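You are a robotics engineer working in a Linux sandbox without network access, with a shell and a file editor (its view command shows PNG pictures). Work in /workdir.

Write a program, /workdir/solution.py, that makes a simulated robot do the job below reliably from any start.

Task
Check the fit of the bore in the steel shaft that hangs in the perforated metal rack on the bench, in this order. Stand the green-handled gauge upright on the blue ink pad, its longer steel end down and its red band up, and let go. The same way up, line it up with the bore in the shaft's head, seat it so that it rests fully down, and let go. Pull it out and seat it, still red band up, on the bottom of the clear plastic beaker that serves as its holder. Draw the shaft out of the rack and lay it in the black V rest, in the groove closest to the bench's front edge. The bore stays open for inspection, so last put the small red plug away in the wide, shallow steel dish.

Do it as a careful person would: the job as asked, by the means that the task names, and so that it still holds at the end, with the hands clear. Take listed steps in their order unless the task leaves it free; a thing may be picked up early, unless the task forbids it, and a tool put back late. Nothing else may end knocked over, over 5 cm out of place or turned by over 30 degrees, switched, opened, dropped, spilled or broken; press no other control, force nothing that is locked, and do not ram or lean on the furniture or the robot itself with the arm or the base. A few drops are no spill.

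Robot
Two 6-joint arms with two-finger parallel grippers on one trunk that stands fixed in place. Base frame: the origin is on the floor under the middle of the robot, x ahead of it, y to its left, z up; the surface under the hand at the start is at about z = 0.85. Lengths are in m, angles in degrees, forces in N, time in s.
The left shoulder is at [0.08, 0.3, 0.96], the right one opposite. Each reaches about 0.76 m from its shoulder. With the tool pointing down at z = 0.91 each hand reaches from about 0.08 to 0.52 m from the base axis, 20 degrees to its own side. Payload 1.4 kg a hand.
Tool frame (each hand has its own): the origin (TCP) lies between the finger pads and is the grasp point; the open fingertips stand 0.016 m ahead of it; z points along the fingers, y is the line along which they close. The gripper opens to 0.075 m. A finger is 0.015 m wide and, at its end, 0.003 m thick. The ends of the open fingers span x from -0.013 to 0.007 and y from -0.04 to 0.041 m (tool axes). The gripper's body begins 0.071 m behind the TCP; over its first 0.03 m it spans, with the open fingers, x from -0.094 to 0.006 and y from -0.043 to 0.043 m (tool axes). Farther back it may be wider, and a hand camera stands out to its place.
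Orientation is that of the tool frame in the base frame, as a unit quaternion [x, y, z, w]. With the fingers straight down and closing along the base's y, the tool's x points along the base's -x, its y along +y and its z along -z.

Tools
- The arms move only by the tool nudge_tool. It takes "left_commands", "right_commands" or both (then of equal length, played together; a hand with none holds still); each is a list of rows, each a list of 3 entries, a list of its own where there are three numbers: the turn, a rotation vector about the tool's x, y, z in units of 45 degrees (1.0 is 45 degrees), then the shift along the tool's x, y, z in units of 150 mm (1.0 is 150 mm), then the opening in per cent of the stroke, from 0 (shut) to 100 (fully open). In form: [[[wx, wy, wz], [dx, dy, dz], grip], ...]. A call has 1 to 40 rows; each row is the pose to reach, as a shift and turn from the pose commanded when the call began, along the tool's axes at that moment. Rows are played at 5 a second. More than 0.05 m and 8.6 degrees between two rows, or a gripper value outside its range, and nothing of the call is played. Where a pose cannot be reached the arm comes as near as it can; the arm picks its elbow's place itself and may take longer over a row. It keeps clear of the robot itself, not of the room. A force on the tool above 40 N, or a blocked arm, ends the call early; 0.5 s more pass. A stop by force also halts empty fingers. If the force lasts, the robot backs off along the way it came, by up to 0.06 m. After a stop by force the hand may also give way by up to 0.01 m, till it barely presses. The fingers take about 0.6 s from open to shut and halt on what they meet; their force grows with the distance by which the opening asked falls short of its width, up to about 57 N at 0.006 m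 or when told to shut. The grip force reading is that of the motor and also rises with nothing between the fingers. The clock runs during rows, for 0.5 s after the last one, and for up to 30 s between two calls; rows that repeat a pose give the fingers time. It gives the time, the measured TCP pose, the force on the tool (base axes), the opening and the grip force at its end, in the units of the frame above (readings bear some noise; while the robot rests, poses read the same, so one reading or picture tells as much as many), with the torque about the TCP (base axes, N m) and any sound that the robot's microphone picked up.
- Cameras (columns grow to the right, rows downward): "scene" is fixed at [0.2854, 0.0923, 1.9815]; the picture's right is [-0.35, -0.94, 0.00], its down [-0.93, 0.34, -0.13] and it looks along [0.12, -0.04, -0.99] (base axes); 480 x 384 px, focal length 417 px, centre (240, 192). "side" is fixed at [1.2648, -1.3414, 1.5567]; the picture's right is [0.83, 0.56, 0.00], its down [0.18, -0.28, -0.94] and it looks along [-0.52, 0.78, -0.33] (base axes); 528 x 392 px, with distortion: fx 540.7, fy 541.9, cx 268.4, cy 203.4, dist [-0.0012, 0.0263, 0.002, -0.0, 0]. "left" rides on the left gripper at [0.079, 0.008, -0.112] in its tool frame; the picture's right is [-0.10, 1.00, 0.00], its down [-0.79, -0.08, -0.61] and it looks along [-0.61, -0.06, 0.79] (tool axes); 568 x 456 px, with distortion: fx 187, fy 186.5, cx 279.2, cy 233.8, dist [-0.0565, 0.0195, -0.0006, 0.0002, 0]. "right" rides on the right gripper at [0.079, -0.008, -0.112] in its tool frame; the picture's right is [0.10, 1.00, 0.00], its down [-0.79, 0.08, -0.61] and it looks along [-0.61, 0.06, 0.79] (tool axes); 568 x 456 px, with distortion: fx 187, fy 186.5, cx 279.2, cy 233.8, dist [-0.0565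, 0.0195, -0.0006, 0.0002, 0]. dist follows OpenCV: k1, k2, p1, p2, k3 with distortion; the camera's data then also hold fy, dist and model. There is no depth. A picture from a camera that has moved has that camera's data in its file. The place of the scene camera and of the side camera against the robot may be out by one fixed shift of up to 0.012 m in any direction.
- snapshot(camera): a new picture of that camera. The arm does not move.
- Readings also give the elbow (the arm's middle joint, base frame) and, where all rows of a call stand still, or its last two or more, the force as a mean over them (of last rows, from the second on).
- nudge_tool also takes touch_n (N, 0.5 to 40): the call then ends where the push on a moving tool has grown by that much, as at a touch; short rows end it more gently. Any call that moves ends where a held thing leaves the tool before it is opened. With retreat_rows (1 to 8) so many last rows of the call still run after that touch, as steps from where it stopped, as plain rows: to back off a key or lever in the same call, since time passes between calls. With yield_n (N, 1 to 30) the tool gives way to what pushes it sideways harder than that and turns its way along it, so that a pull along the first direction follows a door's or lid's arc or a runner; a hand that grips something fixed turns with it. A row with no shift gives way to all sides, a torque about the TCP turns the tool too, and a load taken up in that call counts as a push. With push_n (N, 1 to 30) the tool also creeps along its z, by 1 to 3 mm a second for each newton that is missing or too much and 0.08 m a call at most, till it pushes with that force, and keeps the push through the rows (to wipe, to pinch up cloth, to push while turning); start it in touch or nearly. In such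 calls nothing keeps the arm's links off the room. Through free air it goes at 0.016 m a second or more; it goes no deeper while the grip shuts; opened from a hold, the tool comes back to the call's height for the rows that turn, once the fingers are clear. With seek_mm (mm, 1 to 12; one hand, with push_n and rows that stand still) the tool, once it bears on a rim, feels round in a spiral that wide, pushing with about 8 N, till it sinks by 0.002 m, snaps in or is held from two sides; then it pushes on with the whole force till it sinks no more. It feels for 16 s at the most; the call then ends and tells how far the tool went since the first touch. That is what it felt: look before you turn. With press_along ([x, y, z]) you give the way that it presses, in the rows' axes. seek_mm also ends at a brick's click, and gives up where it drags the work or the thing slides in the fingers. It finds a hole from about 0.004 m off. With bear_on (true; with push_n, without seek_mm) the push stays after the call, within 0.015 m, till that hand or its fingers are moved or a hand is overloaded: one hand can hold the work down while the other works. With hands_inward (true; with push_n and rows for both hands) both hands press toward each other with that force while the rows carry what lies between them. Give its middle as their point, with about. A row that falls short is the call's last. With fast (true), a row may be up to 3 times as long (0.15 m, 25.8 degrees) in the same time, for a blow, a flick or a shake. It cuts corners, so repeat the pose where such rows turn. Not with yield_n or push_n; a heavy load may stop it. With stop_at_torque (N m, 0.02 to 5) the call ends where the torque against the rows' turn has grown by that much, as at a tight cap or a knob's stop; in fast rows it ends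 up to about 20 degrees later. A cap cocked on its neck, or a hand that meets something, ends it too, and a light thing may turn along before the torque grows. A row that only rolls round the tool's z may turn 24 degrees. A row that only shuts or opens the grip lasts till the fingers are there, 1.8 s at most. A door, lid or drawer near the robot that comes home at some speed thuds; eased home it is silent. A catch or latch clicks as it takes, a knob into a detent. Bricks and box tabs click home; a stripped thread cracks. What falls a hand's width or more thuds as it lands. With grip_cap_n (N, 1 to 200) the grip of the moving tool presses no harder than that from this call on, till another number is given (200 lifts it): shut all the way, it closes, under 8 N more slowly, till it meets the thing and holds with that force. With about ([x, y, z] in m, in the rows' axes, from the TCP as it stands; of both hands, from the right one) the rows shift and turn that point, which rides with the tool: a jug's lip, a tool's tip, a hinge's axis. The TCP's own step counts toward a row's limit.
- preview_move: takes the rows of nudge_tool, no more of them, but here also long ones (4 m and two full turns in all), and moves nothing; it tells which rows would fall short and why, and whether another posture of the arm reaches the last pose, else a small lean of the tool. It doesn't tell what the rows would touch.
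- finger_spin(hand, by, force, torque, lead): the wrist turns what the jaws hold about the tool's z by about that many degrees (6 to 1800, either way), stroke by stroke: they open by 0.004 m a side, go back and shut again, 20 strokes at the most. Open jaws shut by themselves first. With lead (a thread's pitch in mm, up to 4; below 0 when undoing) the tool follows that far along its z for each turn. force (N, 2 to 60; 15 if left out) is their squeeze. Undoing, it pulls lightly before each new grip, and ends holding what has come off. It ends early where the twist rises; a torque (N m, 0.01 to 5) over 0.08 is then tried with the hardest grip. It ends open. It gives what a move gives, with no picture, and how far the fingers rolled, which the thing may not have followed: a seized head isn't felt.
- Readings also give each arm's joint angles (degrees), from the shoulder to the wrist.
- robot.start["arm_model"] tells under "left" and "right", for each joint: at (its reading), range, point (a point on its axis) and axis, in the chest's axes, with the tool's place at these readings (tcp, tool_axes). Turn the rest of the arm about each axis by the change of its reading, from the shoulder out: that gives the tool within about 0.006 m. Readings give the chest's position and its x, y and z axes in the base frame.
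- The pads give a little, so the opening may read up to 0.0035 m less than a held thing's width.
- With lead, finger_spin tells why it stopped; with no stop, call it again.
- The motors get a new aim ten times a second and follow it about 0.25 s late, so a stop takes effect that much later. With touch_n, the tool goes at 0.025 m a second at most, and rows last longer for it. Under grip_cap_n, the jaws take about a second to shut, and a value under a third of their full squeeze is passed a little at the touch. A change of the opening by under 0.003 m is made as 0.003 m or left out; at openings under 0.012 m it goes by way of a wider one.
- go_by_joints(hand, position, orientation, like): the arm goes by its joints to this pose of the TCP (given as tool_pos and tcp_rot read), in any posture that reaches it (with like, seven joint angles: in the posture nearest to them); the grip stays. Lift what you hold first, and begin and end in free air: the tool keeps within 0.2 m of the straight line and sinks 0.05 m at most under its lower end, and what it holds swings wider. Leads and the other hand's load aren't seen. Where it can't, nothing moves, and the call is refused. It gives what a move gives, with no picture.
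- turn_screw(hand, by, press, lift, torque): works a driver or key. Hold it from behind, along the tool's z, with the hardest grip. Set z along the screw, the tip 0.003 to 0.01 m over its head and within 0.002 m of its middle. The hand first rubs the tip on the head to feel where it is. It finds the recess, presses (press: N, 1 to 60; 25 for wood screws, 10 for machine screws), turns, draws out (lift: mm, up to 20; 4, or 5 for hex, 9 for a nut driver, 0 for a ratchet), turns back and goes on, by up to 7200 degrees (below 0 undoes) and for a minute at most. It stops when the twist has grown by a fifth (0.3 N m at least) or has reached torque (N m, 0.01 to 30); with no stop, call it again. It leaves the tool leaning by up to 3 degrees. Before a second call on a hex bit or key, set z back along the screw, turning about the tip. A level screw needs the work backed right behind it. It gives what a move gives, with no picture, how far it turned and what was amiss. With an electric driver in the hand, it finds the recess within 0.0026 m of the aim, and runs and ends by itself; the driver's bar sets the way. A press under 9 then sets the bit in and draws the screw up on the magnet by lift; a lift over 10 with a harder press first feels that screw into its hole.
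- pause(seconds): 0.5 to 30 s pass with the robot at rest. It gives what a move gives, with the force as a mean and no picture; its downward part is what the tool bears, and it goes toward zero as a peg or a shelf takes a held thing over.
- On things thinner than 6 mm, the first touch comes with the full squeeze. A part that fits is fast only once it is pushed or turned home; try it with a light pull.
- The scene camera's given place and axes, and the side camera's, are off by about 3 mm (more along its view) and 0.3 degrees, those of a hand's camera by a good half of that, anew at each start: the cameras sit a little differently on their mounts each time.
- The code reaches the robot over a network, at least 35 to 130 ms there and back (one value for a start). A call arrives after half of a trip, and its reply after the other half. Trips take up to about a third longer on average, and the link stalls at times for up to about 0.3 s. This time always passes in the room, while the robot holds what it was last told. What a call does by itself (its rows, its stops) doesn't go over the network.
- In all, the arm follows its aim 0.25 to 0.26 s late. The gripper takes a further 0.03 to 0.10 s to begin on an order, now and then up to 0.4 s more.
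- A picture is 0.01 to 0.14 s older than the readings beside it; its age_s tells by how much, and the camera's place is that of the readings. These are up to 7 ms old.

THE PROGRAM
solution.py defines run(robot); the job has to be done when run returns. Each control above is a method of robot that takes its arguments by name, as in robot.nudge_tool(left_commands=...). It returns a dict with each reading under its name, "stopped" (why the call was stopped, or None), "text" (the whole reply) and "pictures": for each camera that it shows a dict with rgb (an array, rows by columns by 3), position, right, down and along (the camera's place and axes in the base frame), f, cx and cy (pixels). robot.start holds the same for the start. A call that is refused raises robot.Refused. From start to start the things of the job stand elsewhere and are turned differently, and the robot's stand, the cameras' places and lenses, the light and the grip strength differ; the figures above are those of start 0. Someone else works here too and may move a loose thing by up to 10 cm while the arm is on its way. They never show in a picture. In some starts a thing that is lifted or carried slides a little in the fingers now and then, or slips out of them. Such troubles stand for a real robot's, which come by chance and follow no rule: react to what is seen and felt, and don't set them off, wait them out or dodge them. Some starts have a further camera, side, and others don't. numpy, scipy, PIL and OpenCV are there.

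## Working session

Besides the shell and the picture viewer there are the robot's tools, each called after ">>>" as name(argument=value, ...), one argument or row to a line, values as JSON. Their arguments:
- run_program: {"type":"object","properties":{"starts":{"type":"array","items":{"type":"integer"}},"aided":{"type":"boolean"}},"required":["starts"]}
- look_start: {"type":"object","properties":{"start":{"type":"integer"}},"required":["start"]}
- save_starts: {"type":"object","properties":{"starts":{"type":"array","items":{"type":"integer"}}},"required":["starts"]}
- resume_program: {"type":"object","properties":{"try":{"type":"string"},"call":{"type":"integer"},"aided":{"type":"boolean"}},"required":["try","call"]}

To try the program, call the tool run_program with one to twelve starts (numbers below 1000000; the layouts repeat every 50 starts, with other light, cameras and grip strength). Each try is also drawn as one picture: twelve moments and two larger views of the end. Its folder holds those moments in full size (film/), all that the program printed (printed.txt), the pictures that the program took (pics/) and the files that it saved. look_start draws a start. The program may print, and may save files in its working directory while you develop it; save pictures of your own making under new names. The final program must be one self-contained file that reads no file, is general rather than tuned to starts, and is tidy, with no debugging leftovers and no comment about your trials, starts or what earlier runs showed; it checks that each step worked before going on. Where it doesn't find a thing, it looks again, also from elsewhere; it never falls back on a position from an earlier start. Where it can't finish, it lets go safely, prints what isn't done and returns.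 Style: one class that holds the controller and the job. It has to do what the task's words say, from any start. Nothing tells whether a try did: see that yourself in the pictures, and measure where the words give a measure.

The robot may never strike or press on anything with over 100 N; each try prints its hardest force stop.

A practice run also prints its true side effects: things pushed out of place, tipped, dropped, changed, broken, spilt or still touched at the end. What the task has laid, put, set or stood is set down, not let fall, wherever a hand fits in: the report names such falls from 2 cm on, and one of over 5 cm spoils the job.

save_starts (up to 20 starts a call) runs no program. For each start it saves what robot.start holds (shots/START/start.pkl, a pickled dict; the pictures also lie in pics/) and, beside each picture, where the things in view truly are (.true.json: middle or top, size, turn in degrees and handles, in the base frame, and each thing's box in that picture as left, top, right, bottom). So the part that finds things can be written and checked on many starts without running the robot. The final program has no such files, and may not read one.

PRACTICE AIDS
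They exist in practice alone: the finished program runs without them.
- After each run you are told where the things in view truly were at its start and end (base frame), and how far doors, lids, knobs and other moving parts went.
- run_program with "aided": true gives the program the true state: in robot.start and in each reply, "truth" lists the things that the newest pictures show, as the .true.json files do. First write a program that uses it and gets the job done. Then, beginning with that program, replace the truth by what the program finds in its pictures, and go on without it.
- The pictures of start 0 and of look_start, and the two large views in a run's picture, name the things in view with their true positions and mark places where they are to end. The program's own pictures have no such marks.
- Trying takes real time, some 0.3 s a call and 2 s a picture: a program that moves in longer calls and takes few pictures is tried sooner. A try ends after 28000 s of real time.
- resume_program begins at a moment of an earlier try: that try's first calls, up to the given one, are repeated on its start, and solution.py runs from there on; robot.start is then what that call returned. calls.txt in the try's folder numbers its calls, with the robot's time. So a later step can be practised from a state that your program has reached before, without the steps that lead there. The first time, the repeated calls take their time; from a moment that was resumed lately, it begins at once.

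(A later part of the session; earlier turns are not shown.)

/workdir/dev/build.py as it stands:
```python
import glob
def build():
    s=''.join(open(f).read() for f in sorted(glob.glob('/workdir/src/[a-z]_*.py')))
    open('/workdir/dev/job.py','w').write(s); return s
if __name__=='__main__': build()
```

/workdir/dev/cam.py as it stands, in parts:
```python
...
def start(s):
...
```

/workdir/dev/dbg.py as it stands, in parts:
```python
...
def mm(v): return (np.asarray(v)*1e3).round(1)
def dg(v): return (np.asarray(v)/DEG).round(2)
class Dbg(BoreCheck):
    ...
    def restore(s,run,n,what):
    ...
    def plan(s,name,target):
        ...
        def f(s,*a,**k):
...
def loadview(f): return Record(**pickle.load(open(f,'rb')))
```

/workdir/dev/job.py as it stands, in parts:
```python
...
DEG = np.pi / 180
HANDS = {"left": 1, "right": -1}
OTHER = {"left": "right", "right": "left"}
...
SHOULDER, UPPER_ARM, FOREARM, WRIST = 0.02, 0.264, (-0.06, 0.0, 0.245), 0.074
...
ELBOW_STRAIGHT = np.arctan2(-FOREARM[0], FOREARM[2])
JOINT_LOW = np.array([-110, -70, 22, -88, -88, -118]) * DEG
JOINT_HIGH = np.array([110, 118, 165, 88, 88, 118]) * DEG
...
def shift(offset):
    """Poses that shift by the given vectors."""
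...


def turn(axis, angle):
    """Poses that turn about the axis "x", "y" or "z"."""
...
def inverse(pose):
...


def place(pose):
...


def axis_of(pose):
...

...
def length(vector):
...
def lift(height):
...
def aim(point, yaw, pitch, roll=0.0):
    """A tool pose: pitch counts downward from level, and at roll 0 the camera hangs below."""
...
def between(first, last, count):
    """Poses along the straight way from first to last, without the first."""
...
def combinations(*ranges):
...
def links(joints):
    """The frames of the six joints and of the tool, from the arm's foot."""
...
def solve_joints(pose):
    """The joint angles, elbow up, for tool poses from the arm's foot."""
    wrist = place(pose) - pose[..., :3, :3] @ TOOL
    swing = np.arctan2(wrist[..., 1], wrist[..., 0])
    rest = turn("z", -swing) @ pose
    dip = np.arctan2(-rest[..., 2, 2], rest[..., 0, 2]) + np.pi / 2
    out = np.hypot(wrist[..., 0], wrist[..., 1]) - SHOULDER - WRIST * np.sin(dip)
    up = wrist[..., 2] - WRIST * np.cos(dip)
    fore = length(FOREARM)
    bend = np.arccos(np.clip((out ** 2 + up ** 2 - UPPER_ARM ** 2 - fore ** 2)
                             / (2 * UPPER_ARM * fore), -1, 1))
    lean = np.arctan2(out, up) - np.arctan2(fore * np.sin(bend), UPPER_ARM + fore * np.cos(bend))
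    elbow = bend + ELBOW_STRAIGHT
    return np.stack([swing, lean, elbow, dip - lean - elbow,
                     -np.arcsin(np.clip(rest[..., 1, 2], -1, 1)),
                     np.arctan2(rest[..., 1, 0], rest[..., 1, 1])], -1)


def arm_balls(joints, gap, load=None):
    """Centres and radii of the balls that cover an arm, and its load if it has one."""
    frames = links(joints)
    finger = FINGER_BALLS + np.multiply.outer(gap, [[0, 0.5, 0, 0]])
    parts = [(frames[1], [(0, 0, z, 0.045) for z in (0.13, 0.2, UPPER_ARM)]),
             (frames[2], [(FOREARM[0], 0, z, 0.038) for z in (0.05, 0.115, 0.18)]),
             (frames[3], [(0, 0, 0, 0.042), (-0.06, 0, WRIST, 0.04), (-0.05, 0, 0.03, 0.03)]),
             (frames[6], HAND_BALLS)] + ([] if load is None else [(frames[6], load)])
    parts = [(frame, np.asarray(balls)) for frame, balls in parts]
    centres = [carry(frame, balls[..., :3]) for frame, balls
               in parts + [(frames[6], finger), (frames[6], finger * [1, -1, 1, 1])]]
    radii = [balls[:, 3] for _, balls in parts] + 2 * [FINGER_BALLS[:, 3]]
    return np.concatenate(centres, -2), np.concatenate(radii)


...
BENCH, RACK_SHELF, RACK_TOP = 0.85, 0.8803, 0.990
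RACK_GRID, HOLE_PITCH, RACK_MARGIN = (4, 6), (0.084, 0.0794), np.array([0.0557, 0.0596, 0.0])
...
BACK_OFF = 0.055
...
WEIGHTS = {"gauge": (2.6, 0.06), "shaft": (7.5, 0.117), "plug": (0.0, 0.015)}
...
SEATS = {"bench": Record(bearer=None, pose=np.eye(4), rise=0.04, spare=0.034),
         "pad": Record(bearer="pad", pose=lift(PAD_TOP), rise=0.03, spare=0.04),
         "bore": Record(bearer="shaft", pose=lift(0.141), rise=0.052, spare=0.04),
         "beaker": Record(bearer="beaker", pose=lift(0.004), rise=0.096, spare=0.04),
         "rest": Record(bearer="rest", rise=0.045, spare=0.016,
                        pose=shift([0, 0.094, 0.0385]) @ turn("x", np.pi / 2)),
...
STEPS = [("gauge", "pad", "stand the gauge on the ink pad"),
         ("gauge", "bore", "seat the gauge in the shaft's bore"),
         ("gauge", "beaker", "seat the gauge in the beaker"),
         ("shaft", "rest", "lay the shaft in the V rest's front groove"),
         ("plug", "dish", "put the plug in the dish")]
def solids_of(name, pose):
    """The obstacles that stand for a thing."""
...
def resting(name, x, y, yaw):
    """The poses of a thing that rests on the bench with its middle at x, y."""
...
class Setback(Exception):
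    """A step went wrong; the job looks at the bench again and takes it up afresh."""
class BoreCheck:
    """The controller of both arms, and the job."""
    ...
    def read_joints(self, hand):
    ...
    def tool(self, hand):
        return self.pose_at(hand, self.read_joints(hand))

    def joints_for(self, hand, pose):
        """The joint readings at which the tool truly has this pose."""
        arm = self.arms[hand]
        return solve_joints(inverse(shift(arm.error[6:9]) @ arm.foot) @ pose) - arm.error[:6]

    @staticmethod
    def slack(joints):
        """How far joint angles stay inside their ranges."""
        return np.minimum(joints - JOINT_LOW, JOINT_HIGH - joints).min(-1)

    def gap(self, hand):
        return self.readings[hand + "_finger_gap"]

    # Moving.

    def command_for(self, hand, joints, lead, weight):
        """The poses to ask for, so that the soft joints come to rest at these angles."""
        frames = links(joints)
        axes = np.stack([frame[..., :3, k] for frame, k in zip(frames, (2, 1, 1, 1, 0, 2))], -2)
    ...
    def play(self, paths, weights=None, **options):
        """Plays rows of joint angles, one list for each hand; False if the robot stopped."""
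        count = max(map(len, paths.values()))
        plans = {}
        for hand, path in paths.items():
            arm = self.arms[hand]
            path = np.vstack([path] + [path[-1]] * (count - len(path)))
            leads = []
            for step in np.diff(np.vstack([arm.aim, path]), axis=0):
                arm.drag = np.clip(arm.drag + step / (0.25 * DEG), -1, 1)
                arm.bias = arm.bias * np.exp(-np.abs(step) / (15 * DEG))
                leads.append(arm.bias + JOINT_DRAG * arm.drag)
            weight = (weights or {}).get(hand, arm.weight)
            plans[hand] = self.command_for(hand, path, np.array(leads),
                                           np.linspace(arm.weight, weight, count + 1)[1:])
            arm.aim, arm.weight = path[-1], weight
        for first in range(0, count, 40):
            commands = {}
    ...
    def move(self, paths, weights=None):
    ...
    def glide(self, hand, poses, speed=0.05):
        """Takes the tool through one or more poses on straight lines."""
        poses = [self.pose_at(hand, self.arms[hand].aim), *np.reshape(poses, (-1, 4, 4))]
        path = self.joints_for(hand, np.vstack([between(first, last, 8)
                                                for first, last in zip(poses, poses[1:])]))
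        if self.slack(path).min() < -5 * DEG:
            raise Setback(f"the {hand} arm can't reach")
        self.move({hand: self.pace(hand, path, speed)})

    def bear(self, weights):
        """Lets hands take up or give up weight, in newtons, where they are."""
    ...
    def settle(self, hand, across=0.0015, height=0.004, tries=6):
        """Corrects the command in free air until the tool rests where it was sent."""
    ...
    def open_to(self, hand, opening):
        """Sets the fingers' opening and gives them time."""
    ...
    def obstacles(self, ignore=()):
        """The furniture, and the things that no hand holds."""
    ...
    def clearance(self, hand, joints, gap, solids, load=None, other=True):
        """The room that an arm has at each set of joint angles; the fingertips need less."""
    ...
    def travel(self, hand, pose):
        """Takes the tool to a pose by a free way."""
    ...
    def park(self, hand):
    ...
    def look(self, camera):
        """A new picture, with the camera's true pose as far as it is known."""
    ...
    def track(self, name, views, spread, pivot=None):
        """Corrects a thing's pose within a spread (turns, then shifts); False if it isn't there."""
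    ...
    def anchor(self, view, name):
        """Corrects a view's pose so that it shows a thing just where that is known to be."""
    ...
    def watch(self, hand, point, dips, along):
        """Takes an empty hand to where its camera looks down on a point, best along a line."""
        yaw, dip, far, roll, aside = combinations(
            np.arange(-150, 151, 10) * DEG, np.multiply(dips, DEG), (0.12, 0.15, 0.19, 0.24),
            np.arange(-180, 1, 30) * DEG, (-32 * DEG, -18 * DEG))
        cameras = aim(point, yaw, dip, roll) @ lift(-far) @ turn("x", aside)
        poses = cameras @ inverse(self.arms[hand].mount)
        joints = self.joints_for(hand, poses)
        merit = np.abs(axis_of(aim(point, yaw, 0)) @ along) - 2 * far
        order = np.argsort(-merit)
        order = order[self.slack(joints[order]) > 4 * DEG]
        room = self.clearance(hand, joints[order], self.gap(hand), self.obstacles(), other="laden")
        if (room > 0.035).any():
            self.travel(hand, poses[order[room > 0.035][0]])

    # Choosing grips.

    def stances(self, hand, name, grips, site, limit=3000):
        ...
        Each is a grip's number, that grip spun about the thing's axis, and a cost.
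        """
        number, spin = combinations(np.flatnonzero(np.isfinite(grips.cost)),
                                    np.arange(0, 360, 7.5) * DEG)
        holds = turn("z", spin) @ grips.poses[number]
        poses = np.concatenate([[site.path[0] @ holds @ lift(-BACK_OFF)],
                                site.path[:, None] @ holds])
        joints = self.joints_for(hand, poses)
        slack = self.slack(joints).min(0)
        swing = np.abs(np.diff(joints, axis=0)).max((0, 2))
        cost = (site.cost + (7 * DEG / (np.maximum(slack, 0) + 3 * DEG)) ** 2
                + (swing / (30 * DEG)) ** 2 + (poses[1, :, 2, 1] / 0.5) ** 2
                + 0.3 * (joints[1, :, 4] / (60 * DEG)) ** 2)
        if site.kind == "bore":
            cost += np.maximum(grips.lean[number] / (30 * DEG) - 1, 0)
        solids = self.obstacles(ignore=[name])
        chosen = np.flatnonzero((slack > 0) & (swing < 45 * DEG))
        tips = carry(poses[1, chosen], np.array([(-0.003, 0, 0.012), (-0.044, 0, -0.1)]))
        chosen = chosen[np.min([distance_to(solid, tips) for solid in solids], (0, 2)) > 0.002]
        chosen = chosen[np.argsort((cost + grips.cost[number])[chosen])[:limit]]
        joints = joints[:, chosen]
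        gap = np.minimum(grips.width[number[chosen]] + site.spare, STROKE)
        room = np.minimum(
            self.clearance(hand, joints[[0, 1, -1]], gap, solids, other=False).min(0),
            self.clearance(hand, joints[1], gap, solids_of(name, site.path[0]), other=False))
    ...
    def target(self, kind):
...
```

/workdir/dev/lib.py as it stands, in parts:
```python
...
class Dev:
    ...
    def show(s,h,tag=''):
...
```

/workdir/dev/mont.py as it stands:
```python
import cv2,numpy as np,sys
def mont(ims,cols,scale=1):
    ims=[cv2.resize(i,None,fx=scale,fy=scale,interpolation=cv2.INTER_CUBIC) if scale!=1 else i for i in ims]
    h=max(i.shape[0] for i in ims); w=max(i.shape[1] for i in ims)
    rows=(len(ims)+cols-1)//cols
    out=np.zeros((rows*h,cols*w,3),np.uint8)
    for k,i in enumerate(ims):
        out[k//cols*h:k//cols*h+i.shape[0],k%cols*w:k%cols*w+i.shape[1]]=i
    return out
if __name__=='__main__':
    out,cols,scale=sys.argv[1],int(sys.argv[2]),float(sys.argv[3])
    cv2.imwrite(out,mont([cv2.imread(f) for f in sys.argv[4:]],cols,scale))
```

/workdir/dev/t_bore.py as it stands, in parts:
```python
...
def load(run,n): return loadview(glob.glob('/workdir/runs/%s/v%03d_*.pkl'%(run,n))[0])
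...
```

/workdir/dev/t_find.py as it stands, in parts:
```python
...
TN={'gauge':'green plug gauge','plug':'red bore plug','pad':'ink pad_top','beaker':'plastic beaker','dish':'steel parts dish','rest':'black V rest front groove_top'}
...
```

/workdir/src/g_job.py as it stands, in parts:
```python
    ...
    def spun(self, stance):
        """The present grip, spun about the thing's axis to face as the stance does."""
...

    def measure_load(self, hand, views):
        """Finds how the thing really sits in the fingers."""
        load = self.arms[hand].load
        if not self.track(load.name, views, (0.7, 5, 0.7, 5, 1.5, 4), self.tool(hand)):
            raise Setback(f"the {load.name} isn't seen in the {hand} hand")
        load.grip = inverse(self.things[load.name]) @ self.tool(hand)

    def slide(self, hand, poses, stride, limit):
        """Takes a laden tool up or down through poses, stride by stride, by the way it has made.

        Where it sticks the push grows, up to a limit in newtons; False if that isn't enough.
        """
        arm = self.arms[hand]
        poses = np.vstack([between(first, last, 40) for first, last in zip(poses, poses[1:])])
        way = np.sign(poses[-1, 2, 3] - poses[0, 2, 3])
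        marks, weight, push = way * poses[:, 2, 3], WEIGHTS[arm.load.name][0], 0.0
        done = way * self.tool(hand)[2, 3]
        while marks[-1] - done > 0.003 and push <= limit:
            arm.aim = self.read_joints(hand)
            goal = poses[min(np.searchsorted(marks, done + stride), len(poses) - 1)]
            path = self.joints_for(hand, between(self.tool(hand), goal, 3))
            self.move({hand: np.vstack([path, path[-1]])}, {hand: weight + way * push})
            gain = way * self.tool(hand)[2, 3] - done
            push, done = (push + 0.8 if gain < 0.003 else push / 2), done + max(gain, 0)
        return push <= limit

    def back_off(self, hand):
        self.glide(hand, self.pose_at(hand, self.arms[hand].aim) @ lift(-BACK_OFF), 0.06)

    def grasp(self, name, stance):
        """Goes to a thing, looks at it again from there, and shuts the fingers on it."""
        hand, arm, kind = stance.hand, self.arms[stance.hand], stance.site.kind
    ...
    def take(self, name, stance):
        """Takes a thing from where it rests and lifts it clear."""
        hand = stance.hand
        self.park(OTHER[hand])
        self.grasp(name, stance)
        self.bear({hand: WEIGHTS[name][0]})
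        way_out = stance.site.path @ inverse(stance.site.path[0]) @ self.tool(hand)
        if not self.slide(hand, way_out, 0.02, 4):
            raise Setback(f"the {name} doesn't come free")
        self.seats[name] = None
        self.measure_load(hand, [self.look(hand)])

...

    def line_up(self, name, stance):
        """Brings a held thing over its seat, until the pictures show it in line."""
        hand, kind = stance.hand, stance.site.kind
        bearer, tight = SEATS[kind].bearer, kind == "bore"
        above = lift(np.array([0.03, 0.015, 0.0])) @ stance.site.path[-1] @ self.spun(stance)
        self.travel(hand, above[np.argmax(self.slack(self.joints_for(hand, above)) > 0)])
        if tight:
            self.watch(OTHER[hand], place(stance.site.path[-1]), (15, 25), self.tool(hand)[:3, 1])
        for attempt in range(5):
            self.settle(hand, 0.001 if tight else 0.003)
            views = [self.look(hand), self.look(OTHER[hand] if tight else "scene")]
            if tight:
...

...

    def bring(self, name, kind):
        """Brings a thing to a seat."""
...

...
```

```bash
cd /workdir/dev; export OMP_NUM_THREADS=1 OPENBLAS_NUM_THREADS=1; cat > t_k.py <<'E'
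from dbg import *
import glob
def jac(q):
    fr=links(q); ax=np.stack([f[:3,k] for f,k in zip(fr,(2,1,1,1,0,2))]); lv=np.stack([place(fr[-1])-place(f) for f in fr[:6]])
    return np.c_[np.cross(ax,lv),ax]
for run in sys.argv[1:]:
    D=pickle.load(open(glob.glob('/workdir/runs/%s/data.pkl'%run)[0],'rb'))
    for h in HANDS:
        X=[];Y=[]
        for n,c,d in D[8:]:
            if c!='nudge_tool': continue
            qc,q,F,T=d[h][:4]; X.append(qc-q); Y.append(-jac(q)@np.r_[F,T])
        X=np.array(X);Y=np.array(Y)
        k=(X*Y).sum(0)/(X*X).sum(0)
        print(run,h,'k',k.round(1),'resid',(Y-k*X).std(0).round(3),'sd tau',Y.std(0).round(2),'mean',(Y-k*X).mean(0).round(2))
E
python t_k.py 013_start21 013_start3
```

```text
013_start21 left k [46.6 71.8 75.8 27.   8.5  2.5] resid [0.256 0.322 0.445 0.29  0.109 0.051] sd tau [0.29 0.51 0.56 0.3  0.11 0.05] mean [ 0.05  0.06  0.1  -0.01 -0.02  0.  ]
013_start21 right k [45.6 46.5 83.   4.9  7.2  0.6] resid [0.433 0.879 1.15  1.038 0.169 0.068] sd tau [0.46 1.14 1.49 1.04 0.2  0.07] mean [-0.01 -0.18  0.13 -0.08  0.01 -0.  ]
013_start3 left k [ 41.7  16.5  15.6 -42.3   4.4   2.5] resid [0.211 0.407 0.569 0.375 0.101 0.051] sd tau [0.23 0.4  0.6  0.39 0.1  0.05] mean [ 0.06 -0.06  0.16  0.09 -0.01  0.  ]
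013_start3 right k [28.7 51.6 84.6  6.9  7.5  4.6] resid [0.514 0.704 0.856 0.727 0.144 0.102] sd tau [0.52 0.87 1.14 0.72 0.19 0.1 ] mean [-0.18 -0.14 -0.12 -0.12  0.07  0.01]
```

```bash
cd /workdir/dev; export OMP_NUM_THREADS=1 OPENBLAS_NUM_THREADS=1; cat > /tmp/a.py <<'E'
import sys; sys.path.insert(0,'/workdir/dev')
from dbg import *
import glob
v=loadview('/workdir/runs/013_start3/v019_right.pkl')
class R: start=v.read
J=Dbg(R,False); print(glob.glob('/workdir/runs/013_start3/s*pkl')); J.restore('013_start3',57,'take')
name,ns,p0,p1,things=pickle.load(open('/workdir/runs/013_start3/t019_gauge.pkl','rb'))
J.things=things; J.arms['right'].load=l=v.loads['right']; l.grip=inverse(p1)@v.tools['right']; print(l.grip)
tg=J.target('bore')
for sp in np.arange(0,360,7.5):
    h=turn('z',sp*DEG)@l.grip; q=J.joints_for('right',np.concatenate([[tg.path[0]@h@lift(-BACK_OFF)],tg.path@h]))
    if J.slack(q).min()>-12*DEG: print(sp,dg(J.slack(q)),dg(q[:,2]),J.clearance('right',q,0.058,J.obstacles(['gauge']),other=False),J.clearance('right',q[1],0.058,solids_of('gauge',tg.path[0]),other=False))
E
python /tmp/a.py
```

```text
['/workdir/runs/013_start3/s042_line_up.pkl', '/workdir/runs/013_start3/s032_bring.pkl', '/workdir/runs/013_start3/s048_set_down.pkl', '/workdir/runs/013_start3/s057_take.pkl', '/workdir/runs/013_start3/s057_bring.pkl', '/workdir/runs/013_start3/s032_take.pkl']
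[[ 0.3328  0.3842 -0.8612 -0.003 ]
 [ 0.1468 -0.9232 -0.3552 -0.0014]
 [-0.9315 -0.0082 -0.3636  0.067 ]
 [ 0.      0.      0.      1.    ]]
112.5 [-8.14 -8.14 -8.14 -8.14] [13.86 13.86 13.86 13.86] [0.015  0.0261 0.0261 0.0263] 0.05840978005060084
120.0 [-8.14 -8.14 -8.14 -8.14] [13.86 13.86 13.86 13.86] [0.0159 0.0269 0.027  0.0271] 0.0362342804858189
127.5 [-8.14 -8.14 -8.14 -8.14] [13.86 13.86 13.86 13.86] [ 0.0175 -0.0147  0.0283  0.0285] 0.012610825926345662
135.0 [-8.14 -8.14 -8.14 -8.14] [13.86 13.86 13.86 13.86] [0.0199 0.0012 0.0303 0.0304] -0.030073678821306786
142.5 [-8.14 -8.14 -8.14 -8.14] [13.86 13.86 13.86 13.86] [0.0232 0.0291 0.0328 0.0329] 0.014269629403335446
150.0 [22.57 -8.14 -8.14 -8.14] [44.57 13.86 13.86 13.86] [0.0293 0.0358 0.0358 0.0359] 0.0179558538722005
157.5 [34.35 12.97 -8.14 -8.14] [56.35 34.97 13.86 13.86] [0.0322 0.0398 0.0393 0.0393] 0.016881194149954412
165.0 [41.41 21.83  7.38 -8.14] [63.41 43.83 29.38 13.86] [0.038  0.0408 0.0434 0.0431] 0.01688119414995426
172.5 [45.56 26.43 14.91 -8.14] [67.56 48.43 36.91 13.86] [0.0445 0.0408 0.0477 0.0473] 0.016881194149954093
180.0 [47.39 28.38 17.68 -8.14] [69.39 50.38 39.68 13.86] [0.0508 0.0408 0.0518 0.0516] 0.0168811941499541
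187.5 [47.1  28.09 17.28 -8.14] [69.1  50.09 39.28 13.86] [0.0569 0.0408 0.0556 0.056 ] 0.016881194149954044
195.0 [44.65 25.5  13.53 -8.14] [66.65 47.5  35.53 13.86] [0.0632 0.0408 0.0595 0.0603] 0.016881194149954017
202.5 [39.77 20.03  3.62 -8.14] [61.77 42.03 25.62 13.86] [0.069  0.0372 0.0573 0.0643] 0.016881194149954058
210.0 [31.68  9.16 -8.14 -8.14] [53.68 31.16 13.86 13.86] [0.0635 0.0279 0.05   0.0681] 0.016881194149954086
217.5 [17.58 -8.14 -8.14 -8.14] [39.58 13.86 13.86 13.86] [0.0502 0.0201 0.0421 0.063 ] 0.016715983027172726
225.0 [-8.14 -8.14 -8.14 -8.14] [13.86 13.86 13.86 13.86] [0.0389 0.0123 0.0338 0.0542] 0.0056916466744163004
232.5 [-8.14 -8.14 -8.14 -8.14] [13.86 13.86 13.86 13.86] [ 0.0264 -0.0059  0.0252  0.0451] -0.0319166257083284
240.0 [-8.14 -8.14 -8.14 -8.14] [13.86 13.86 13.86 13.86] [0.0166 0.     0.0181 0.0368] 0.025185351291020334
247.5 [-8.14 -8.14 -8.14 -8.14] [13.86 13.86 13.86 13.86] [0.018  0.0061 0.0174 0.0327] 0.042344134869840205
```

```bash
cd /workdir; export OMP_NUM_THREADS=1 OPENBLAS_NUM_THREADS=1; cat > dev/ed.py <<'E'
def sub(p,a,b):
    import glob
    p=glob.glob('/workdir/src/%s_*.py'%p)[0] if len(p)==1 else p
    s=open(p).read(); assert s.count(a)==1,(p,a,s.count(a)); open(p,'w').write(s.replace(a,b))
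E
cd dev; python - <<'E'
from ed import sub
sub('a','''    bend = np.arccos(np.clip((out ** 2 + up ** 2 - UPPER_ARM ** 2 - fore ** 2)
                             / (2 * UPPER_ARM * fore), -1, 1))
''','''    cosine = (out ** 2 + up ** 2 - UPPER_ARM ** 2 - fore ** 2) / (2 * UPPER_ARM * fore)
    bend = np.arccos(np.clip(cosine, -1, 1))
''')
sub('a','''    elbow = bend + ELBOW_STRAIGHT
''','''    elbow = ELBOW_STRAIGHT + bend - np.sqrt(2 * np.maximum(cosine - 1, 0))
''')
sub('a','''    """The joint angles, elbow up, for tool poses from the arm's foot."""''','''    """The joint angles for tool poses from the arm's foot; out of reach, the elbow overextends."""''')
sub('a','''def arm_balls(''','''def slack(joints):
    """How far joints stay inside their ranges; near full reach, a degree stands for 2 mm."""
    bend, least = joints[..., 2] - ELBOW_STRAIGHT, JOINT_LOW[2] - ELBOW_STRAIGHT
    room = np.minimum(joints - JOINT_LOW, JOINT_HIGH - joints)
    room[..., 2] = np.minimum(0.56 * (bend * np.abs(bend) - least ** 2), JOINT_HIGH[2] - joints[..., 2])
    return room.min(-1)


def arm_balls(''')
sub('d','''    @staticmethod
    def slack(joints):
        """How far joint angles stay inside their ranges."""
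        return np.minimum(joints - JOINT_LOW, JOINT_HIGH - joints).min(-1)

''','')
sub('d','''        if self.slack(path).min() < -5 * DEG:
            raise Setback(f"the {hand} arm can't reach")
''','')
sub('d','''        for hand, path in paths.items():
            arm = self.arms[hand]
''','''        for hand, path in paths.items():
            arm = self.arms[hand]
            if slack(np.array(path)).min() < -3 * DEG:
                raise Setback(f"the {hand} arm can't reach")
            path = np.clip(path, JOINT_LOW - 6 * DEG * (np.arange(6) == 2), JOINT_HIGH)
''')
sub('f','''        slack = self.slack(joints).min(0)''','''        spare = slack(joints).min(0)''')
sub('f','np.maximum(slack, 0)','np.maximum(spare, 0)')
sub('f','(slack > 0)','(spare > 0)')
import glob
for f in glob.glob('/workdir/src/*.py'):
    s=open(f).read(); open(f,'w').write(s.replace('self.slack(','slack('))
E
python build.py; cat > /tmp/a.py <<'E'
import sys; sys.path.insert(0,'/workdir/dev')
from dbg import *
import glob
v=loadview('/workdir/runs/013_start3/v019_right.pkl')
class R: start=v.read
J=Dbg(R,False); J.restore('013_start3',57,'take')
J.plan('gauge',J.target('bore'))
name,ns,p0,p1,things=pickle.load(open('/workdir/runs/013_start3/t019_gauge.pkl','rb'))
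J.things=things; J.arms['right'].load=l=v.loads['right']; l.grip=inverse(p1)@v.tools['right']
st=J.stances
def f(hand,name,grips,site,limit=3000):
    r=st(hand,name,grips,site,limit); print(hand,site.kind,len(r.cost),r.cost[:1],np.unique(grips.height[r.number]),np.unique(dg(grips.lean[r.number]))); return r
J.stances=f
J.plan('gauge',J.target('bore'))
E
python /tmp/a.py
```

```text
PLAN gauge bore r:pad g 69 l  20 p 20 q5  43 q6  23 | r:bore g 69 l  20 p 20 q5   1 q6   3 0.9s
left bore 534 [0.5076] [0.055  0.07   0.085  0.1    0.1305] [-20. -10.   0.  10.  20.]
right bore 645 [0.4593] [0.055  0.07   0.085  0.1    0.1305] [-20. -10.   0.  10.  20.]
right air 12 [0.6497] [0.067] [20.]
left air 630 [0.2699] [0.055  0.07   0.085  0.1    0.1305] [-20. -10.   0.  10.  20.]
right air 8 [0.6694] [0.067] [20.]
left air 550 [0.2983] [0.055  0.07   0.085  0.1    0.1305] [-20. -10.   0.  10.  20.]
right air 12 [0.6747] [0.067] [20.]
left air 545 [0.3107] [0.055  0.07   0.085  0.1    0.1305] [-20. -10.   0.  10.  20.]
right air 10 [0.7196] [0.067] [20.]
left air 451 [0.3428] [0.055  0.07   0.085  0.1    0.1305] [-20. -10.   0.  10.  20.]
PLAN gauge bore None 1.4s
```

```bash
cd /workdir/dev; export OMP_NUM_THREADS=1 OPENBLAS_NUM_THREADS=1; python - <<'E'
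from ed import sub
sub('f','(7 * DEG / (np.maximum(spare, 0) + 3 * DEG)) ** 2','(8 * DEG / (np.maximum(spare, 0) + 1.5 * DEG)) ** 2')
E
python build.py; cat > t_plan.py <<'E'
from show import *
from cam import start
from t_find import TN as TN2
def world(s):
    d,T=start(s)
    class R: start=d
    J=BoreCheck(R); b=T['bore']['c']
    grid=np.c_[tuple(combinations(range(4),range(6)))]*HOLE_PITCH; J.holes=np.c_[grid-grid[2]+b[:2],np.full(24,RACK_TOP)]
    for n,k in TN2.items():
        if k in T:
            c=T[k]['c']; J.things[n]=resting(n,c[0],c[1],T[k]['yaw']*DEG if n=='pad' else 0); J.seats[n]='bench'
        else: print('missing',s,n)
    J.things['shaft']=shift([b[0],b[1],0.858]); J.seats['shaft']='rack'; return J
def desc(J,st):
    p=st.site.path[0]@st.hold; P=np.concatenate([[p@lift(-BACK_OFF)],st.site.path@st.hold]); q=J.joints_for(st.hand,P); pitch=np.arcsin(-p[2,2])
    name=J.now; room=J.clearance(st.hand,q[[0,1,-1]],st.gap,J.obstacles([name]),other=False).min()
    return '%s:%-6s g%3.0f l%4.0f p%3.0f s%2.0f r%2.0f'%(st.hand[0],st.site.kind,1e3*st.hold[2,3],st.lean/DEG,pitch/DEG,slack(q).min()/DEG,room*1e3)
if __name__=='__main__':
  for s in eval(sys.argv[1]):
    J=world(s); th=J.things
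    for name,kind,_ in STEPS:
        J.now=name; tg=J.target(kind); P=J.plan(name,tg)
        print('%2d'%s,name[0],' | '.join(desc(J,x) for x in P) if P else kind+' NONE', P[0].site.cost if P and name=='shaft' else '',flush=True)
        th[name]=tg.path[0]; J.seats[name]=kind
E
(python t_plan.py "range(0,50,2)" > /tmp/p0.txt &  python t_plan.py "range(1,50,2)" > /tmp/p1.txt; wait); cat /tmp/p0.txt /tmp/p1.txt | sort -n -s > /tmp/p.txt; grep -c . /tmp/p.txt; grep "NONE\|s [0-4] \|r [0-7]" /tmp/p.txt
```

```text
250
28 s rest NONE 
38 p l:bench  g 21 l  40 p 40 s 1 r13 | l:dish   g 21 l  40 p 40 s54 r 9 
47 p dish NONE 
```

```bash
cd /workdir; grep "^ *\(0\|3\|12\|16\|21\|38\|47\) " /tmp/p.txt; grep -c "g.*air" /tmp/p.txt; awk '$2=="s"' /tmp/p.txt | cut -c1-175 | sed -n '1,50p' | awk 'NR%4==1'
```

```text
 0 g r:bench  g 62 l 150 p 60 s23 r10 | r:pad    g 62 l 150 p 30 s18 r32 
 0 g l:pad    g128 l   0 p -0 s15 r12 | l:bore   g128 l   0 p -0 s33 r57 
 0 g l:bore   g128 l   0 p -0 s30 r51 | l:beaker g128 l   0 p -0 s19 r23 
 0 s l:rack   g161 l  10 p 10 s18 r28 | l:air    g161 l  10 p 10 s52 r61 | r:air    g 93 l   0 p -0 s38 r42 | r:rest   g 93 l   0 p 67 s18 r22 0.0
 0 p l:bench  g 22 l  80 p 80 s24 r18 | l:dish   g 22 l  80 p 80 s31 r24 
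 3 g r:bench  g 77 l 150 p 60 s52 r10 | r:pad    g 77 l 150 p 30 s17 r44 
 3 g r:pad    g 82 l  10 p 10 s 9 r11 | r:bore   g 82 l  10 p 10 s18 r50 
 3 g l:bore   g128 l   0 p -0 s16 r51 | l:beaker g128 l   0 p -0 s 8 r11 
 3 s l:rack   g161 l  10 p 10 s30 r28 | l:air    g161 l  10 p 10 s52 r61 | r:air    g100 l -10 p-10 s27 r61 | r:rest   g100 l -10 p 59 s32 r16 0.25
 3 p l:bench  g 21 l  70 p 70 s34 r16 | l:dish   g 21 l  70 p 70 s45 r24 
12 g r:bench  g 77 l 150 p 60 s41 r10 | r:pad    g 77 l 150 p 30 s14 r48 
12 g r:pad    g128 l   0 p -0 s26 r33 | r:bore   g128 l   0 p -0 s 5 r60 
12 g r:bore   g128 l   0 p -0 s 5 r60 | r:beaker g128 l   0 p -0 s23 r23 
12 s l:rack   g161 l   0 p -0 s21 r21 | l:air    g161 l   0 p -0 s48 r62 | r:air    g 92 l -10 p-10 s24 r71 | r:rest   g 92 l -10 p 59 s10 r16 0.25
12 p l:bench  g 20 l  60 p 60 s17 r14 | l:dish   g 20 l  60 p 60 s53 r19 
16 g l:bench  g 61 l 160 p 70 s36 r11 | l:air    g 61 l 160 p 20 s15 r71 | r:air    g126 l  40 p 40 s40 r31 | r:pad    g126 l  40 p 40 s40 r105 
16 g l:pad    g128 l   0 p -0 s12 r10 | l:bore   g128 l   0 p -0 s40 r61 
16 g l:bore   g127 l  10 p 10 s19 r80 | l:beaker g127 l  10 p 10 s30 r43 
16 s l:rack   g161 l  10 p 10 s24 r28 | l:air    g161 l  10 p 10 s52 r61 | r:air    g 93 l   0 p -0 s38 r72 | r:rest   g 93 l   0 p 67 s16 r22 0.0
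16 p l:bench  g 22 l  80 p 80 s28 r18 | l:dish   g 22 l  80 p 80 s30 r24 
21 g r:bench  g 77 l 150 p 60 s48 r10 | r:pad    g 77 l 150 p 30 s24 r44 
21 g l:pad    g 67 l  20 p 20 s20 r17 | l:bore   g 67 l  20 p 20 s25 r42 
21 g r:bore   g128 l  10 p 10 s12 r45 | r:beaker g128 l  10 p 10 s21 r30 
21 s l:rack   g161 l  10 p 10 s28 r28 | l:air    g161 l  10 p 10 s52 r61 | r:air    g 93 l   0 p -0 s38 r72 | r:rest   g 93 l   0 p 75 s23 r15 0.0
21 p l:bench  g 22 l  80 p 80 s23 r18 | l:dish   g 22 l  80 p 80 s27 r23 
38 g r:bench  g 92 l 150 p 60 s14 r10 | r:pad    g 92 l 150 p 30 s22 r57 
38 g r:pad    g126 l  40 p 40 s48 r99 | r:air    g126 l  40 p 40 s29 r65 | l:air    g 51 l -10 p-10 s20 r40 | l:bore   g 51 l -10 p-10 s10 r20 
38 g l:bore   g 51 l -10 p-10 s10 r20 | l:air    g 51 l -10 p-10 s22 r64 | r:air    g126 l  30 p 30 s31 r46 | r:beaker g126 l  30 p 30 s40 r59 
38 s l:rack   g161 l   0 p -0 s10 r21 | l:air    g161 l   0 p -0 s48 r63 | r:air    g 92 l -10 p-10 s24 r69 | r:rest   g 92 l -10 p 44 s19 r21 0.25
38 p l:bench  g 21 l  40 p 40 s 1 r13 | l:dish   g 21 l  40 p 40 s54 r 9 
47 g r:bench  g 92 l 150 p 60 s14 r10 | r:pad    g 92 l 150 p 30 s24 r46 
47 g r:pad    g126 l  40 p 40 s46 r92 | r:air    g126 l  40 p 40 s29 r65 | l:air    g 51 l -10 p-10 s19 r40 | l:bore   g 51 l -10 p-10 s10 r20 
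47 g l:bore   g 51 l -10 p-10 s10 r20 | l:air    g 51 l -10 p-10 s22 r64 | r:air    g126 l  30 p 30 s31 r46 | r:beaker g126 l  30 p 30 s44 r53 
47 s l:rack   g161 l   0 p -0 s10 r21 | l:air    g161 l   0 p -0 s48 r63 | r:air    g 92 l -10 p-10 s24 r57 | r:rest   g 92 l -10 p 44 s19 r21 0.25
47 p dish NONE 
67
 0 s l:rack   g161 l  10 p 10 s18 r28 | l:air    g161 l  10 p 10 s52 r61 | r:air    g 93 l   0 p -0 s38 r42 | r:rest   g 93 l   0 p 67 s18 r22 0.0
 4 s l:rack   g161 l  10 p 10 s41 r28 | l:air    g161 l  10 p 10 s42 r80 | r:air    g100 l -10 p-10 s27 r34 | r:rest   g100 l -10 p 59 s29 r16 0.25
 8 s l:rack   g161 l  10 p 10 s30 r28 | l:air    g161 l  10 p 10 s44 r91 | r:air    g 93 l   0 p -0 s44 r41 | r:rest   g 93 l   0 p 67 s13 r22 0.25
12 s l:rack   g161 l   0 p -0 s21 r21 | l:air    g161 l   0 p -0 s48 r62 | r:air    g 92 l -10 p-10 s24 r71 | r:rest   g 92 l -10 p 59 s10 r16 0.25
16 s l:rack   g161 l  10 p 10 s24 r28 | l:air    g161 l  10 p 10 s52 r61 | r:air    g 93 l   0 p -0 s38 r72 | r:rest   g 93 l   0 p 67 s16 r22 0.0
20 s l:rack   g161 l  10 p 10 s18 r28 | l:air    g161 l  10 p 10 s44 r90 | r:air    g 93 l   0 p -0 s44 r28 | r:rest   g 93 l   0 p 67 s18 r22 0.0
24 s l:rack   g161 l   0 p -0 s25 r21 | l:air    g161 l   0 p -0 s39 r71 | r:air    g 93 l   0 p -0 s38 r46 | r:rest   g 93 l   0 p 67 s17 r22 0.0
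28 s rest NONE 
32 s l:rack   g161 l   0 p -0 s25 r21 | l:air    g161 l   0 p -0 s45 r39 | r:air    g 93 l   0 p -0 s23 r33 | r:rest   g 93 l   0 p 67 s17 r22 0.0
36 s l:rack   g161 l  10 p 10 s30 r28 | l:air    g161 l  10 p 10 s52 r61 | r:air    g100 l -10 p-10 s26 r65 | r:rest   g100 l -10 p 59 s32 r16 0.25
40 s l:rack   g161 l   0 p -0 s29 r21 | l:air    g161 l   0 p -0 s30 r60 | r:air    g 99 l 160 p 20 s13 r66 | r:rest   g 99 l 160 p 54 s10 r20 0.25
44 s l:rack   g161 l  10 p 10 s19 r28 | l:air    g161 l  10 p 10 s44 r90 | r:air    g 93 l   0 p -0 s44 r42 | r:rest   g 93 l   0 p 75 s20 r15 0.0
48 s l:rack   g161 l  10 p 10 s18 r28 | l:air    g161 l  10 p 10 s52 r61 | r:air    g 93 l   0 p -0 s38 r26 | r:rest   g 93 l   0 p 67 s18 r22 0.0
```

```bash
cd /workdir/dev; export OMP_NUM_THREADS=1 OPENBLAS_NUM_THREADS=1; python - <<'E'
from ed import sub
s=open('/workdir/src/g_job.py').read()
i,j=s.index('    def measure_load('),s.index('    def back_off(')
s=s[:i]+'''    def measure_load(self, hand, views):
        """Finds how the thing really sits in the fingers."""
        load = self.arms[hand].load
        spread = (0.7, 5, 0.7, 5, 1, 4) if len(views) == 1 else (1.2, 5, 1.2, 5, 3, 4)
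        if not self.track(load.name, views, spread, self.tool(hand)):
            raise Setback(f"the {load.name} isn't seen in the {hand} hand")
        load.grip = inverse(self.things[load.name]) @ self.tool(hand)

    def slide(self, hand, poses, stride, limit):
        """Takes a laden tool up or down through poses, and tells how far short it ends.

        Each stride starts from where the tool has got to.  Where the load sticks, it is rocked
        about its foot under a push that grows up to a limit in newtons.
        """
        arm = self.arms[hand]
        poses = np.vstack([between(first, last, 40) for first, last in zip(poses, poses[1:])])
        way = np.sign(poses[-1, 2, 3] - poses[0, 2, 3])
        marks, weight, push = way * poses[:, 2, 3], WEIGHTS[arm.load.name][0], 0.0
        spin = turn("z", np.arange(8) * 45 * DEG)
        rocking = inverse(arm.load.grip) @ spin @ turn("x", 1.2 * DEG) @ inverse(spin) @ arm.load.grip
        done = way * self.tool(hand)[2, 3]
        while marks[-1] - done > 0.003 and push <= limit:
            arm.aim = self.read_joints(hand)
            goal = poses[min(np.searchsorted(marks, done + stride), len(poses) - 1)]
            rows = [between(self.tool(hand), goal, 3), goal @ rocking[:8 * (push > 1)], [goal]]
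            self.move({hand: self.joints_for(hand, np.vstack(rows))}, {hand: weight + way * push})
            gain = way * self.tool(hand)[2, 3] - done
            push, done = (push + 0.9 if gain < 0.003 else push / 2), done + max(gain, 0)
        return marks[-1] - done

'''+s[j:]
i,j=s.index('    def line_up('),s.index('    def bring(')
s=s[:i]+'''    def bore_views(self, hand, point):
        """Pictures of a point over the shaft from three sides, each fixed on the shaft."""
        views = [self.look(hand)]
        for _ in range(2):
            self.watch(OTHER[hand], point, (15, 25), np.cross(place(views[-1].pose) - point, [0, 0, 1]))
            views.append(self.look(OTHER[hand]))
        self.park(OTHER[hand])
        views = [view for view in views if self.anchor(view, "shaft")]
        if len(views) < 2:
            raise Setback("the shaft's head isn't seen")
        return views

    def line_up(self, name, stance):
        """Brings a held thing over its seat, and in line with it by what the pictures show."""
        hand, kind = stance.hand, stance.site.kind
        above = lift(np.array([0.02, 0.01, 0.0])) @ stance.site.path[-1] @ self.spun(stance)
        self.travel(hand, above[np.argmax(slack(self.joints_for(hand, above)) > 0)])
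        for _ in range(3):
            self.settle(hand)
            if kind == "bore":
                views = self.bore_views(hand, place(stance.site.path[-1]))
            else:
                views = [self.look(hand), self.look("scene")]
                if not self.track(SEATS[kind].bearer, views, (0, 0, 2 * (kind == "pad"), 4, 4, 0)):
                    raise Setback(f"the {SEATS[kind].bearer} isn't where it was")
            self.measure_load(hand, views)
            top = self.target(kind).path[-1]
            near = (length((place(self.things[name]) - place(top))[:2]) < 0.008
                    and axis_of(self.things[name]) @ axis_of(top) > np.cos(4 * DEG))
            self.glide(hand, lift(0.004) @ top @ self.spun(stance))
            if near:
                break
        self.settle(hand, 0.001, 0.006)

    def put(self, name, stance):
        """Lines a held thing up over its seat, sets it down and lets go."""
        self.line_up(name, stance)
        self.set_down(name, stance)

    def set_down(self, name, stance):
        hand, arm, kind = stance.hand, self.arms[stance.hand], stance.site.kind
        path = self.target(kind).path
        stride, limit = (0.01, 5.5) if kind == "bore" else (0.02, 2.0)
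        if self.slide(hand, path[::-1] @ self.spun(stance), stride, limit) > 0.01:
            raise Setback(f"the {name} doesn't go down")
        self.bear({hand: -1.0})
        self.bear({hand: 0.0})
        self.things[name], self.seats[name], arm.load = path[0], kind, None
        self.open_to(hand, stance.gap)
        self.back_off(hand)
        views = [self.look(hand), self.look("scene")]
        if not self.track(name, views, (0, 0, 0, 4, 4, 3)):
            raise Setback(f"the {name} isn't seen in its place")

'''+s[j:]
s=s.replace("if not self.slide(hand, way_out, 0.02, 4):","if self.slide(hand, way_out, 0.02, 5.5) > 0.008:")
open('/workdir/src/g_job.py','w').write(s)
sub('e','''        merit = np.abs(axis_of(aim(point, yaw, 0)) @ along) - 2 * far''','''        merit = np.abs(axis_of(aim(point, yaw, 0)) @ along) / length(along) - 2 * far''')
sub('e','''            self.travel(hand, poses[order[room > 0.035][0]])
''','''            self.travel(hand, poses[order[room > 0.035][0]])
            self.play({hand: [self.arms[hand].aim]})
''')
E
python build.py
```

```text
(no output)
```

>>> run_program(
  starts=[21,0],
  aided=true,
)

```text
start 21: the program ran to its end; ended at 252 s after 123 calls; force stops 0; side effects: bench shaft is still touched; picture: runs/014_start21/film.png
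truly, at the start (base frame, m): green plug gauge middle [0.397, -0.02, 0.863], turned -90.0 degrees; ink pad top [0.396, -0.201, 0.864], turned 94.0 degrees; shaft bore at A4 top [0.6, 0.032, 0.999], turned -90.0 degrees; beaker top [0.511, -0.166, 0.854], turned -31.0 degrees; steel shaft middle [0.6, 0.032, 0.948], turned -16.0 degrees; black V rest front groove top [0.56, -0.3, 0.868], turned -90.0 degrees; red bore plug middle [0.412, 0.03, 0.867], turned -166.0 degrees; steel parts dish middle [0.439, 0.178, 0.871], turned 177.0 degrees; ink pad middle [0.36, -0.203, 0.858], turned 94.0 degrees; plastic beaker middle [0.511, -0.166, 0.893], turned -31.0 degrees; right bench drawer middle [0.433, -0.429, 0.74], slid to 0.0 (shut 0.0, open 0.34); leak tester start button middle [0.56, 0.528, 0.886], slid to -0.0 (shut 0.0, open 0.004); leak tester power switch middle [0.557, 0.577, 0.879], turned to 0.0 degrees (shut 0.0, open 90.0); route card middle [0.61, -0.65, 0.85], turned -86.0 degrees
truly, at the end (base frame, m): green plug gauge middle [0.518, -0.163, 0.922], turned -179.0 degrees; ink pad top [0.396, -0.201, 0.864], turned 94.0 degrees; shaft bore at A4 top [0.599, 0.032, 0.999], turned -91.0 degrees; beaker top [0.511, -0.166, 0.854], turned -31.0 degrees; steel shaft middle [0.597, 0.033, 0.948], turned -17.0 degrees; black V rest front groove top [0.56, -0.3, 0.868], turned -90.0 degrees; red bore plug middle [0.412, 0.03, 0.867], turned -166.0 degrees; steel parts dish middle [0.439, 0.178, 0.871], turned 177.0 degrees; plastic beaker middle [0.511, -0.166, 0.892], turned -31.0 degrees; ink pad middle [0.36, -0.203, 0.858], turned 94.0 degrees; wire brush middle [0.96, 0.1, 0.87], turned -87.0 degrees; clamp wedge bolt middle [0.77, 0.39, 1.138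], slid to 0.0 (shut 0.0, open 0.072); inspection stamp middle [0.855, -0.255, 0.887], turned -90.0 degrees
truly, parts that move: right bench drawer slides from 0 (shut) to 340 (open) mm: 0 at the start, 0 to 0 on the way, 0 at the end; leak tester start button slides from 0 (shut) to 4 (open) mm: -0 at the start, -0 to -0 on the way, -0 at the end; leak tester power switch turns from 0 (shut) to 90 (open) degrees: 0 at the start, 0 to 0 on the way, 0 at the end; clamp wedge bolt slides from 0 (shut) to 72 (open) mm: 0 at the start, 0 to 0 on the way, 0 at the end; laser marker door turns from 0 (shut) to 115 (open) degrees: 0 at the start, 0 to 0 on the way, 0 at the end; red sealing clamp turns from 0 (shut) to 100 (open) degrees: 100 at the start, 100 to 100 on the way, 100 at the end

start 0: the program ran to its end; ended at 150 s after 68 calls; force stops 0; side effects: plug gauge is still touched; picture: runs/014_start0/film.png
truly, at the start (base frame, m): green plug gauge middle [0.447, 0.03, 0.863], turned -90.0 degrees; ink pad top [0.459, -0.286, 0.864], turned -101.0 degrees; shaft bore at A4 top [0.65, 0.082, 0.999], turned -90.0 degrees; beaker top [0.373, -0.048, 0.854], turned -59.0 degrees; steel shaft middle [0.65, 0.082, 0.948], turned -16.0 degrees; black V rest front groove top [0.61, -0.25, 0.868], turned -90.0 degrees; red bore plug middle [0.457, 0.109, 0.867], turned 150.0 degrees; steel parts dish middle [0.42, 0.237, 0.871], turned 101.0 degrees; ink pad middle [0.495, -0.293, 0.858], turned -101.0 degrees; right bench drawer middle [0.483, -0.379, 0.74], slid to 0.0 (shut 0.0, open 0.34); plastic beaker middle [0.373, -0.048, 0.893], turned -59.0 degrees; left bench drawer middle [0.483, 0.52, 0.74], slid to 0.0 (shut 0.0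, open 0.34); leak tester start button middle [0.61, 0.578, 0.886], slid to -0.0 (shut 0.0, open 0.004); leak tester power switch middle [0.607, 0.627, 0.879], turned to 0.0 degrees (shut 0.0, open 90.0); route card middle [0.66, -0.6, 0.85], turned -86.0 degrees
truly, at the end (base frame, m): green plug gauge middle [0.455, -0.281, 0.933], turned 166.0 degrees; ink pad top [0.459, -0.286, 0.864], turned -101.0 degrees; shaft bore at A4 top [0.65, 0.082, 0.999], turned -90.0 degrees; beaker top [0.373, -0.048, 0.854], turned -59.0 degrees; steel shaft middle [0.65, 0.082, 0.948], turned -16.0 degrees; black V rest front groove top [0.61, -0.25, 0.868], turned -90.0 degrees; red bore plug middle [0.457, 0.109, 0.867], turned 150.0 degrees; steel parts dish middle [0.42, 0.237, 0.871], turned 101.0 degrees; ink pad middle [0.495, -0.293, 0.858], turned -101.0 degrees; right bench drawer middle [0.483, -0.379, 0.74], slid to 0.0 (shut 0.0, open 0.34); plastic beaker middle [0.373, -0.048, 0.893], turned -59.0 degrees; route card middle [0.66, -0.6, 0.85], turned -86.0 degrees
truly, parts that move: right bench drawer slides from 0 (shut) to 340 (open) mm: 0 at the start, 0 to 0 on the way, 0 at the end; left bench drawer slides from 0 (shut) to 340 (open) mm: 0 at the start, 0 to 0 on the way, 0 at the end; leak tester start button slides from 0 (shut) to 4 (open) mm: -0 at the start, -0 to -0 on the way, -0 at the end; leak tester power switch turns from 0 (shut) to 90 (open) degrees: 0 at the start, 0 to 0 on the way, 0 at the end; clamp wedge bolt slides from 0 (shut) to 72 (open) mm: 0 at the start, 0 to 0 on the way, 0 at the end; red sealing clamp turns from 0 (shut) to 100 (open) degrees: 100 at the start, 100 to 100 on the way, 100 at the end
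```

```bash
cd /workdir; cat > dev/lg <<'E'
#!/bin/bash
# lg RUN 'from-regex' [n]
sed -n "/$2/,\$p" /workdir/runs/$1/log.txt | grep -v "^  File\|^    [a-z~^]\|^   #[0-9]* look\|^ *[~^]*$" | sed 's/  */ /g; s/\[ /[/g; s/ \]/]/g' | cut -c1-170 | head -${3:-80}
E
chmod +x dev/lg; dev/lg 014_start21 'PLAN gauge bore l:bore' 95; echo; dev/lg 014_start0 'PLAN gauge bore'
```

```text
PLAN gauge bore l:pad g128 l 0 p 0 q5 29 q6 1 | l:bore g128 l 0 p 0 q5 3 q6 1 1.1s
 > take gauge
 #61 t132.3 r n25 at [280. -560. 1151.8] miss [-0. 0. 1.9] dq [-0.2 -0. -0.3 0. -0.4 -0.] gap 58.0 w0.0 
 > grasp gauge
 #62 t140.6 l n36 at [453.3 -224.2 984.7] miss [-1. 2.6 -2.3] dq [0.1 -0.4 1.1 -0.6 0. -0.2] gap 67.0 w0.0 
 #63 t141.5 l n2 at [453.8 -226.6 987.7] miss [-0.6 0.2 0.7] dq [0. -0.2 0. 0.3 0.1 -0.] gap 67.0 w0.0 
 track gauge [17] True q 0.39 moved [1.4 -6.4 0.3] [-0. 0.] err [0.2 -7.4 -3.7] tilt 0.0 true 0
 #65 t145.2 l n14 at [466.4 -286.3 988.9] miss [-0.4 0.8 1.6] dq [0.1 -0.3 0.1 0.3 0.3 0.1] gap 67.0 w0.0 
 #66 t146.7 l n3 at [466.7 -286.6 989.2] miss [-0.1 0.5 1.9] dq [0. -0.3 -0.1 0.5 0.1 0.1] gap 26.4 w0.0 
 > bear {'left': 2.6}
 #67 t148.3 l n5 at [467.3 -286.8 990.9] miss [0.5 0.3 3.6] dq [-0. -0.4 -0.3 0.8 -0.3 0.2] gap 26.4 w2.6 T[466 -279 933]/0 
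 > slide left
 #68 t150.2 l n4 at [465.6 -284.6 990.] miss [-1.3 1.8 -21.3] dq [0. 0.7 1.7 -0. 0.2 0.1] gap 26.4 w2.6 T[462 -276 933]/2 stopped in row 4 (left hand): the arm was blocke
Traceback (most recent call last):
job.Setback: a move ended early: stopped in row 4 (left hand): the arm was blocked; the commanded pose is now the measured one
```

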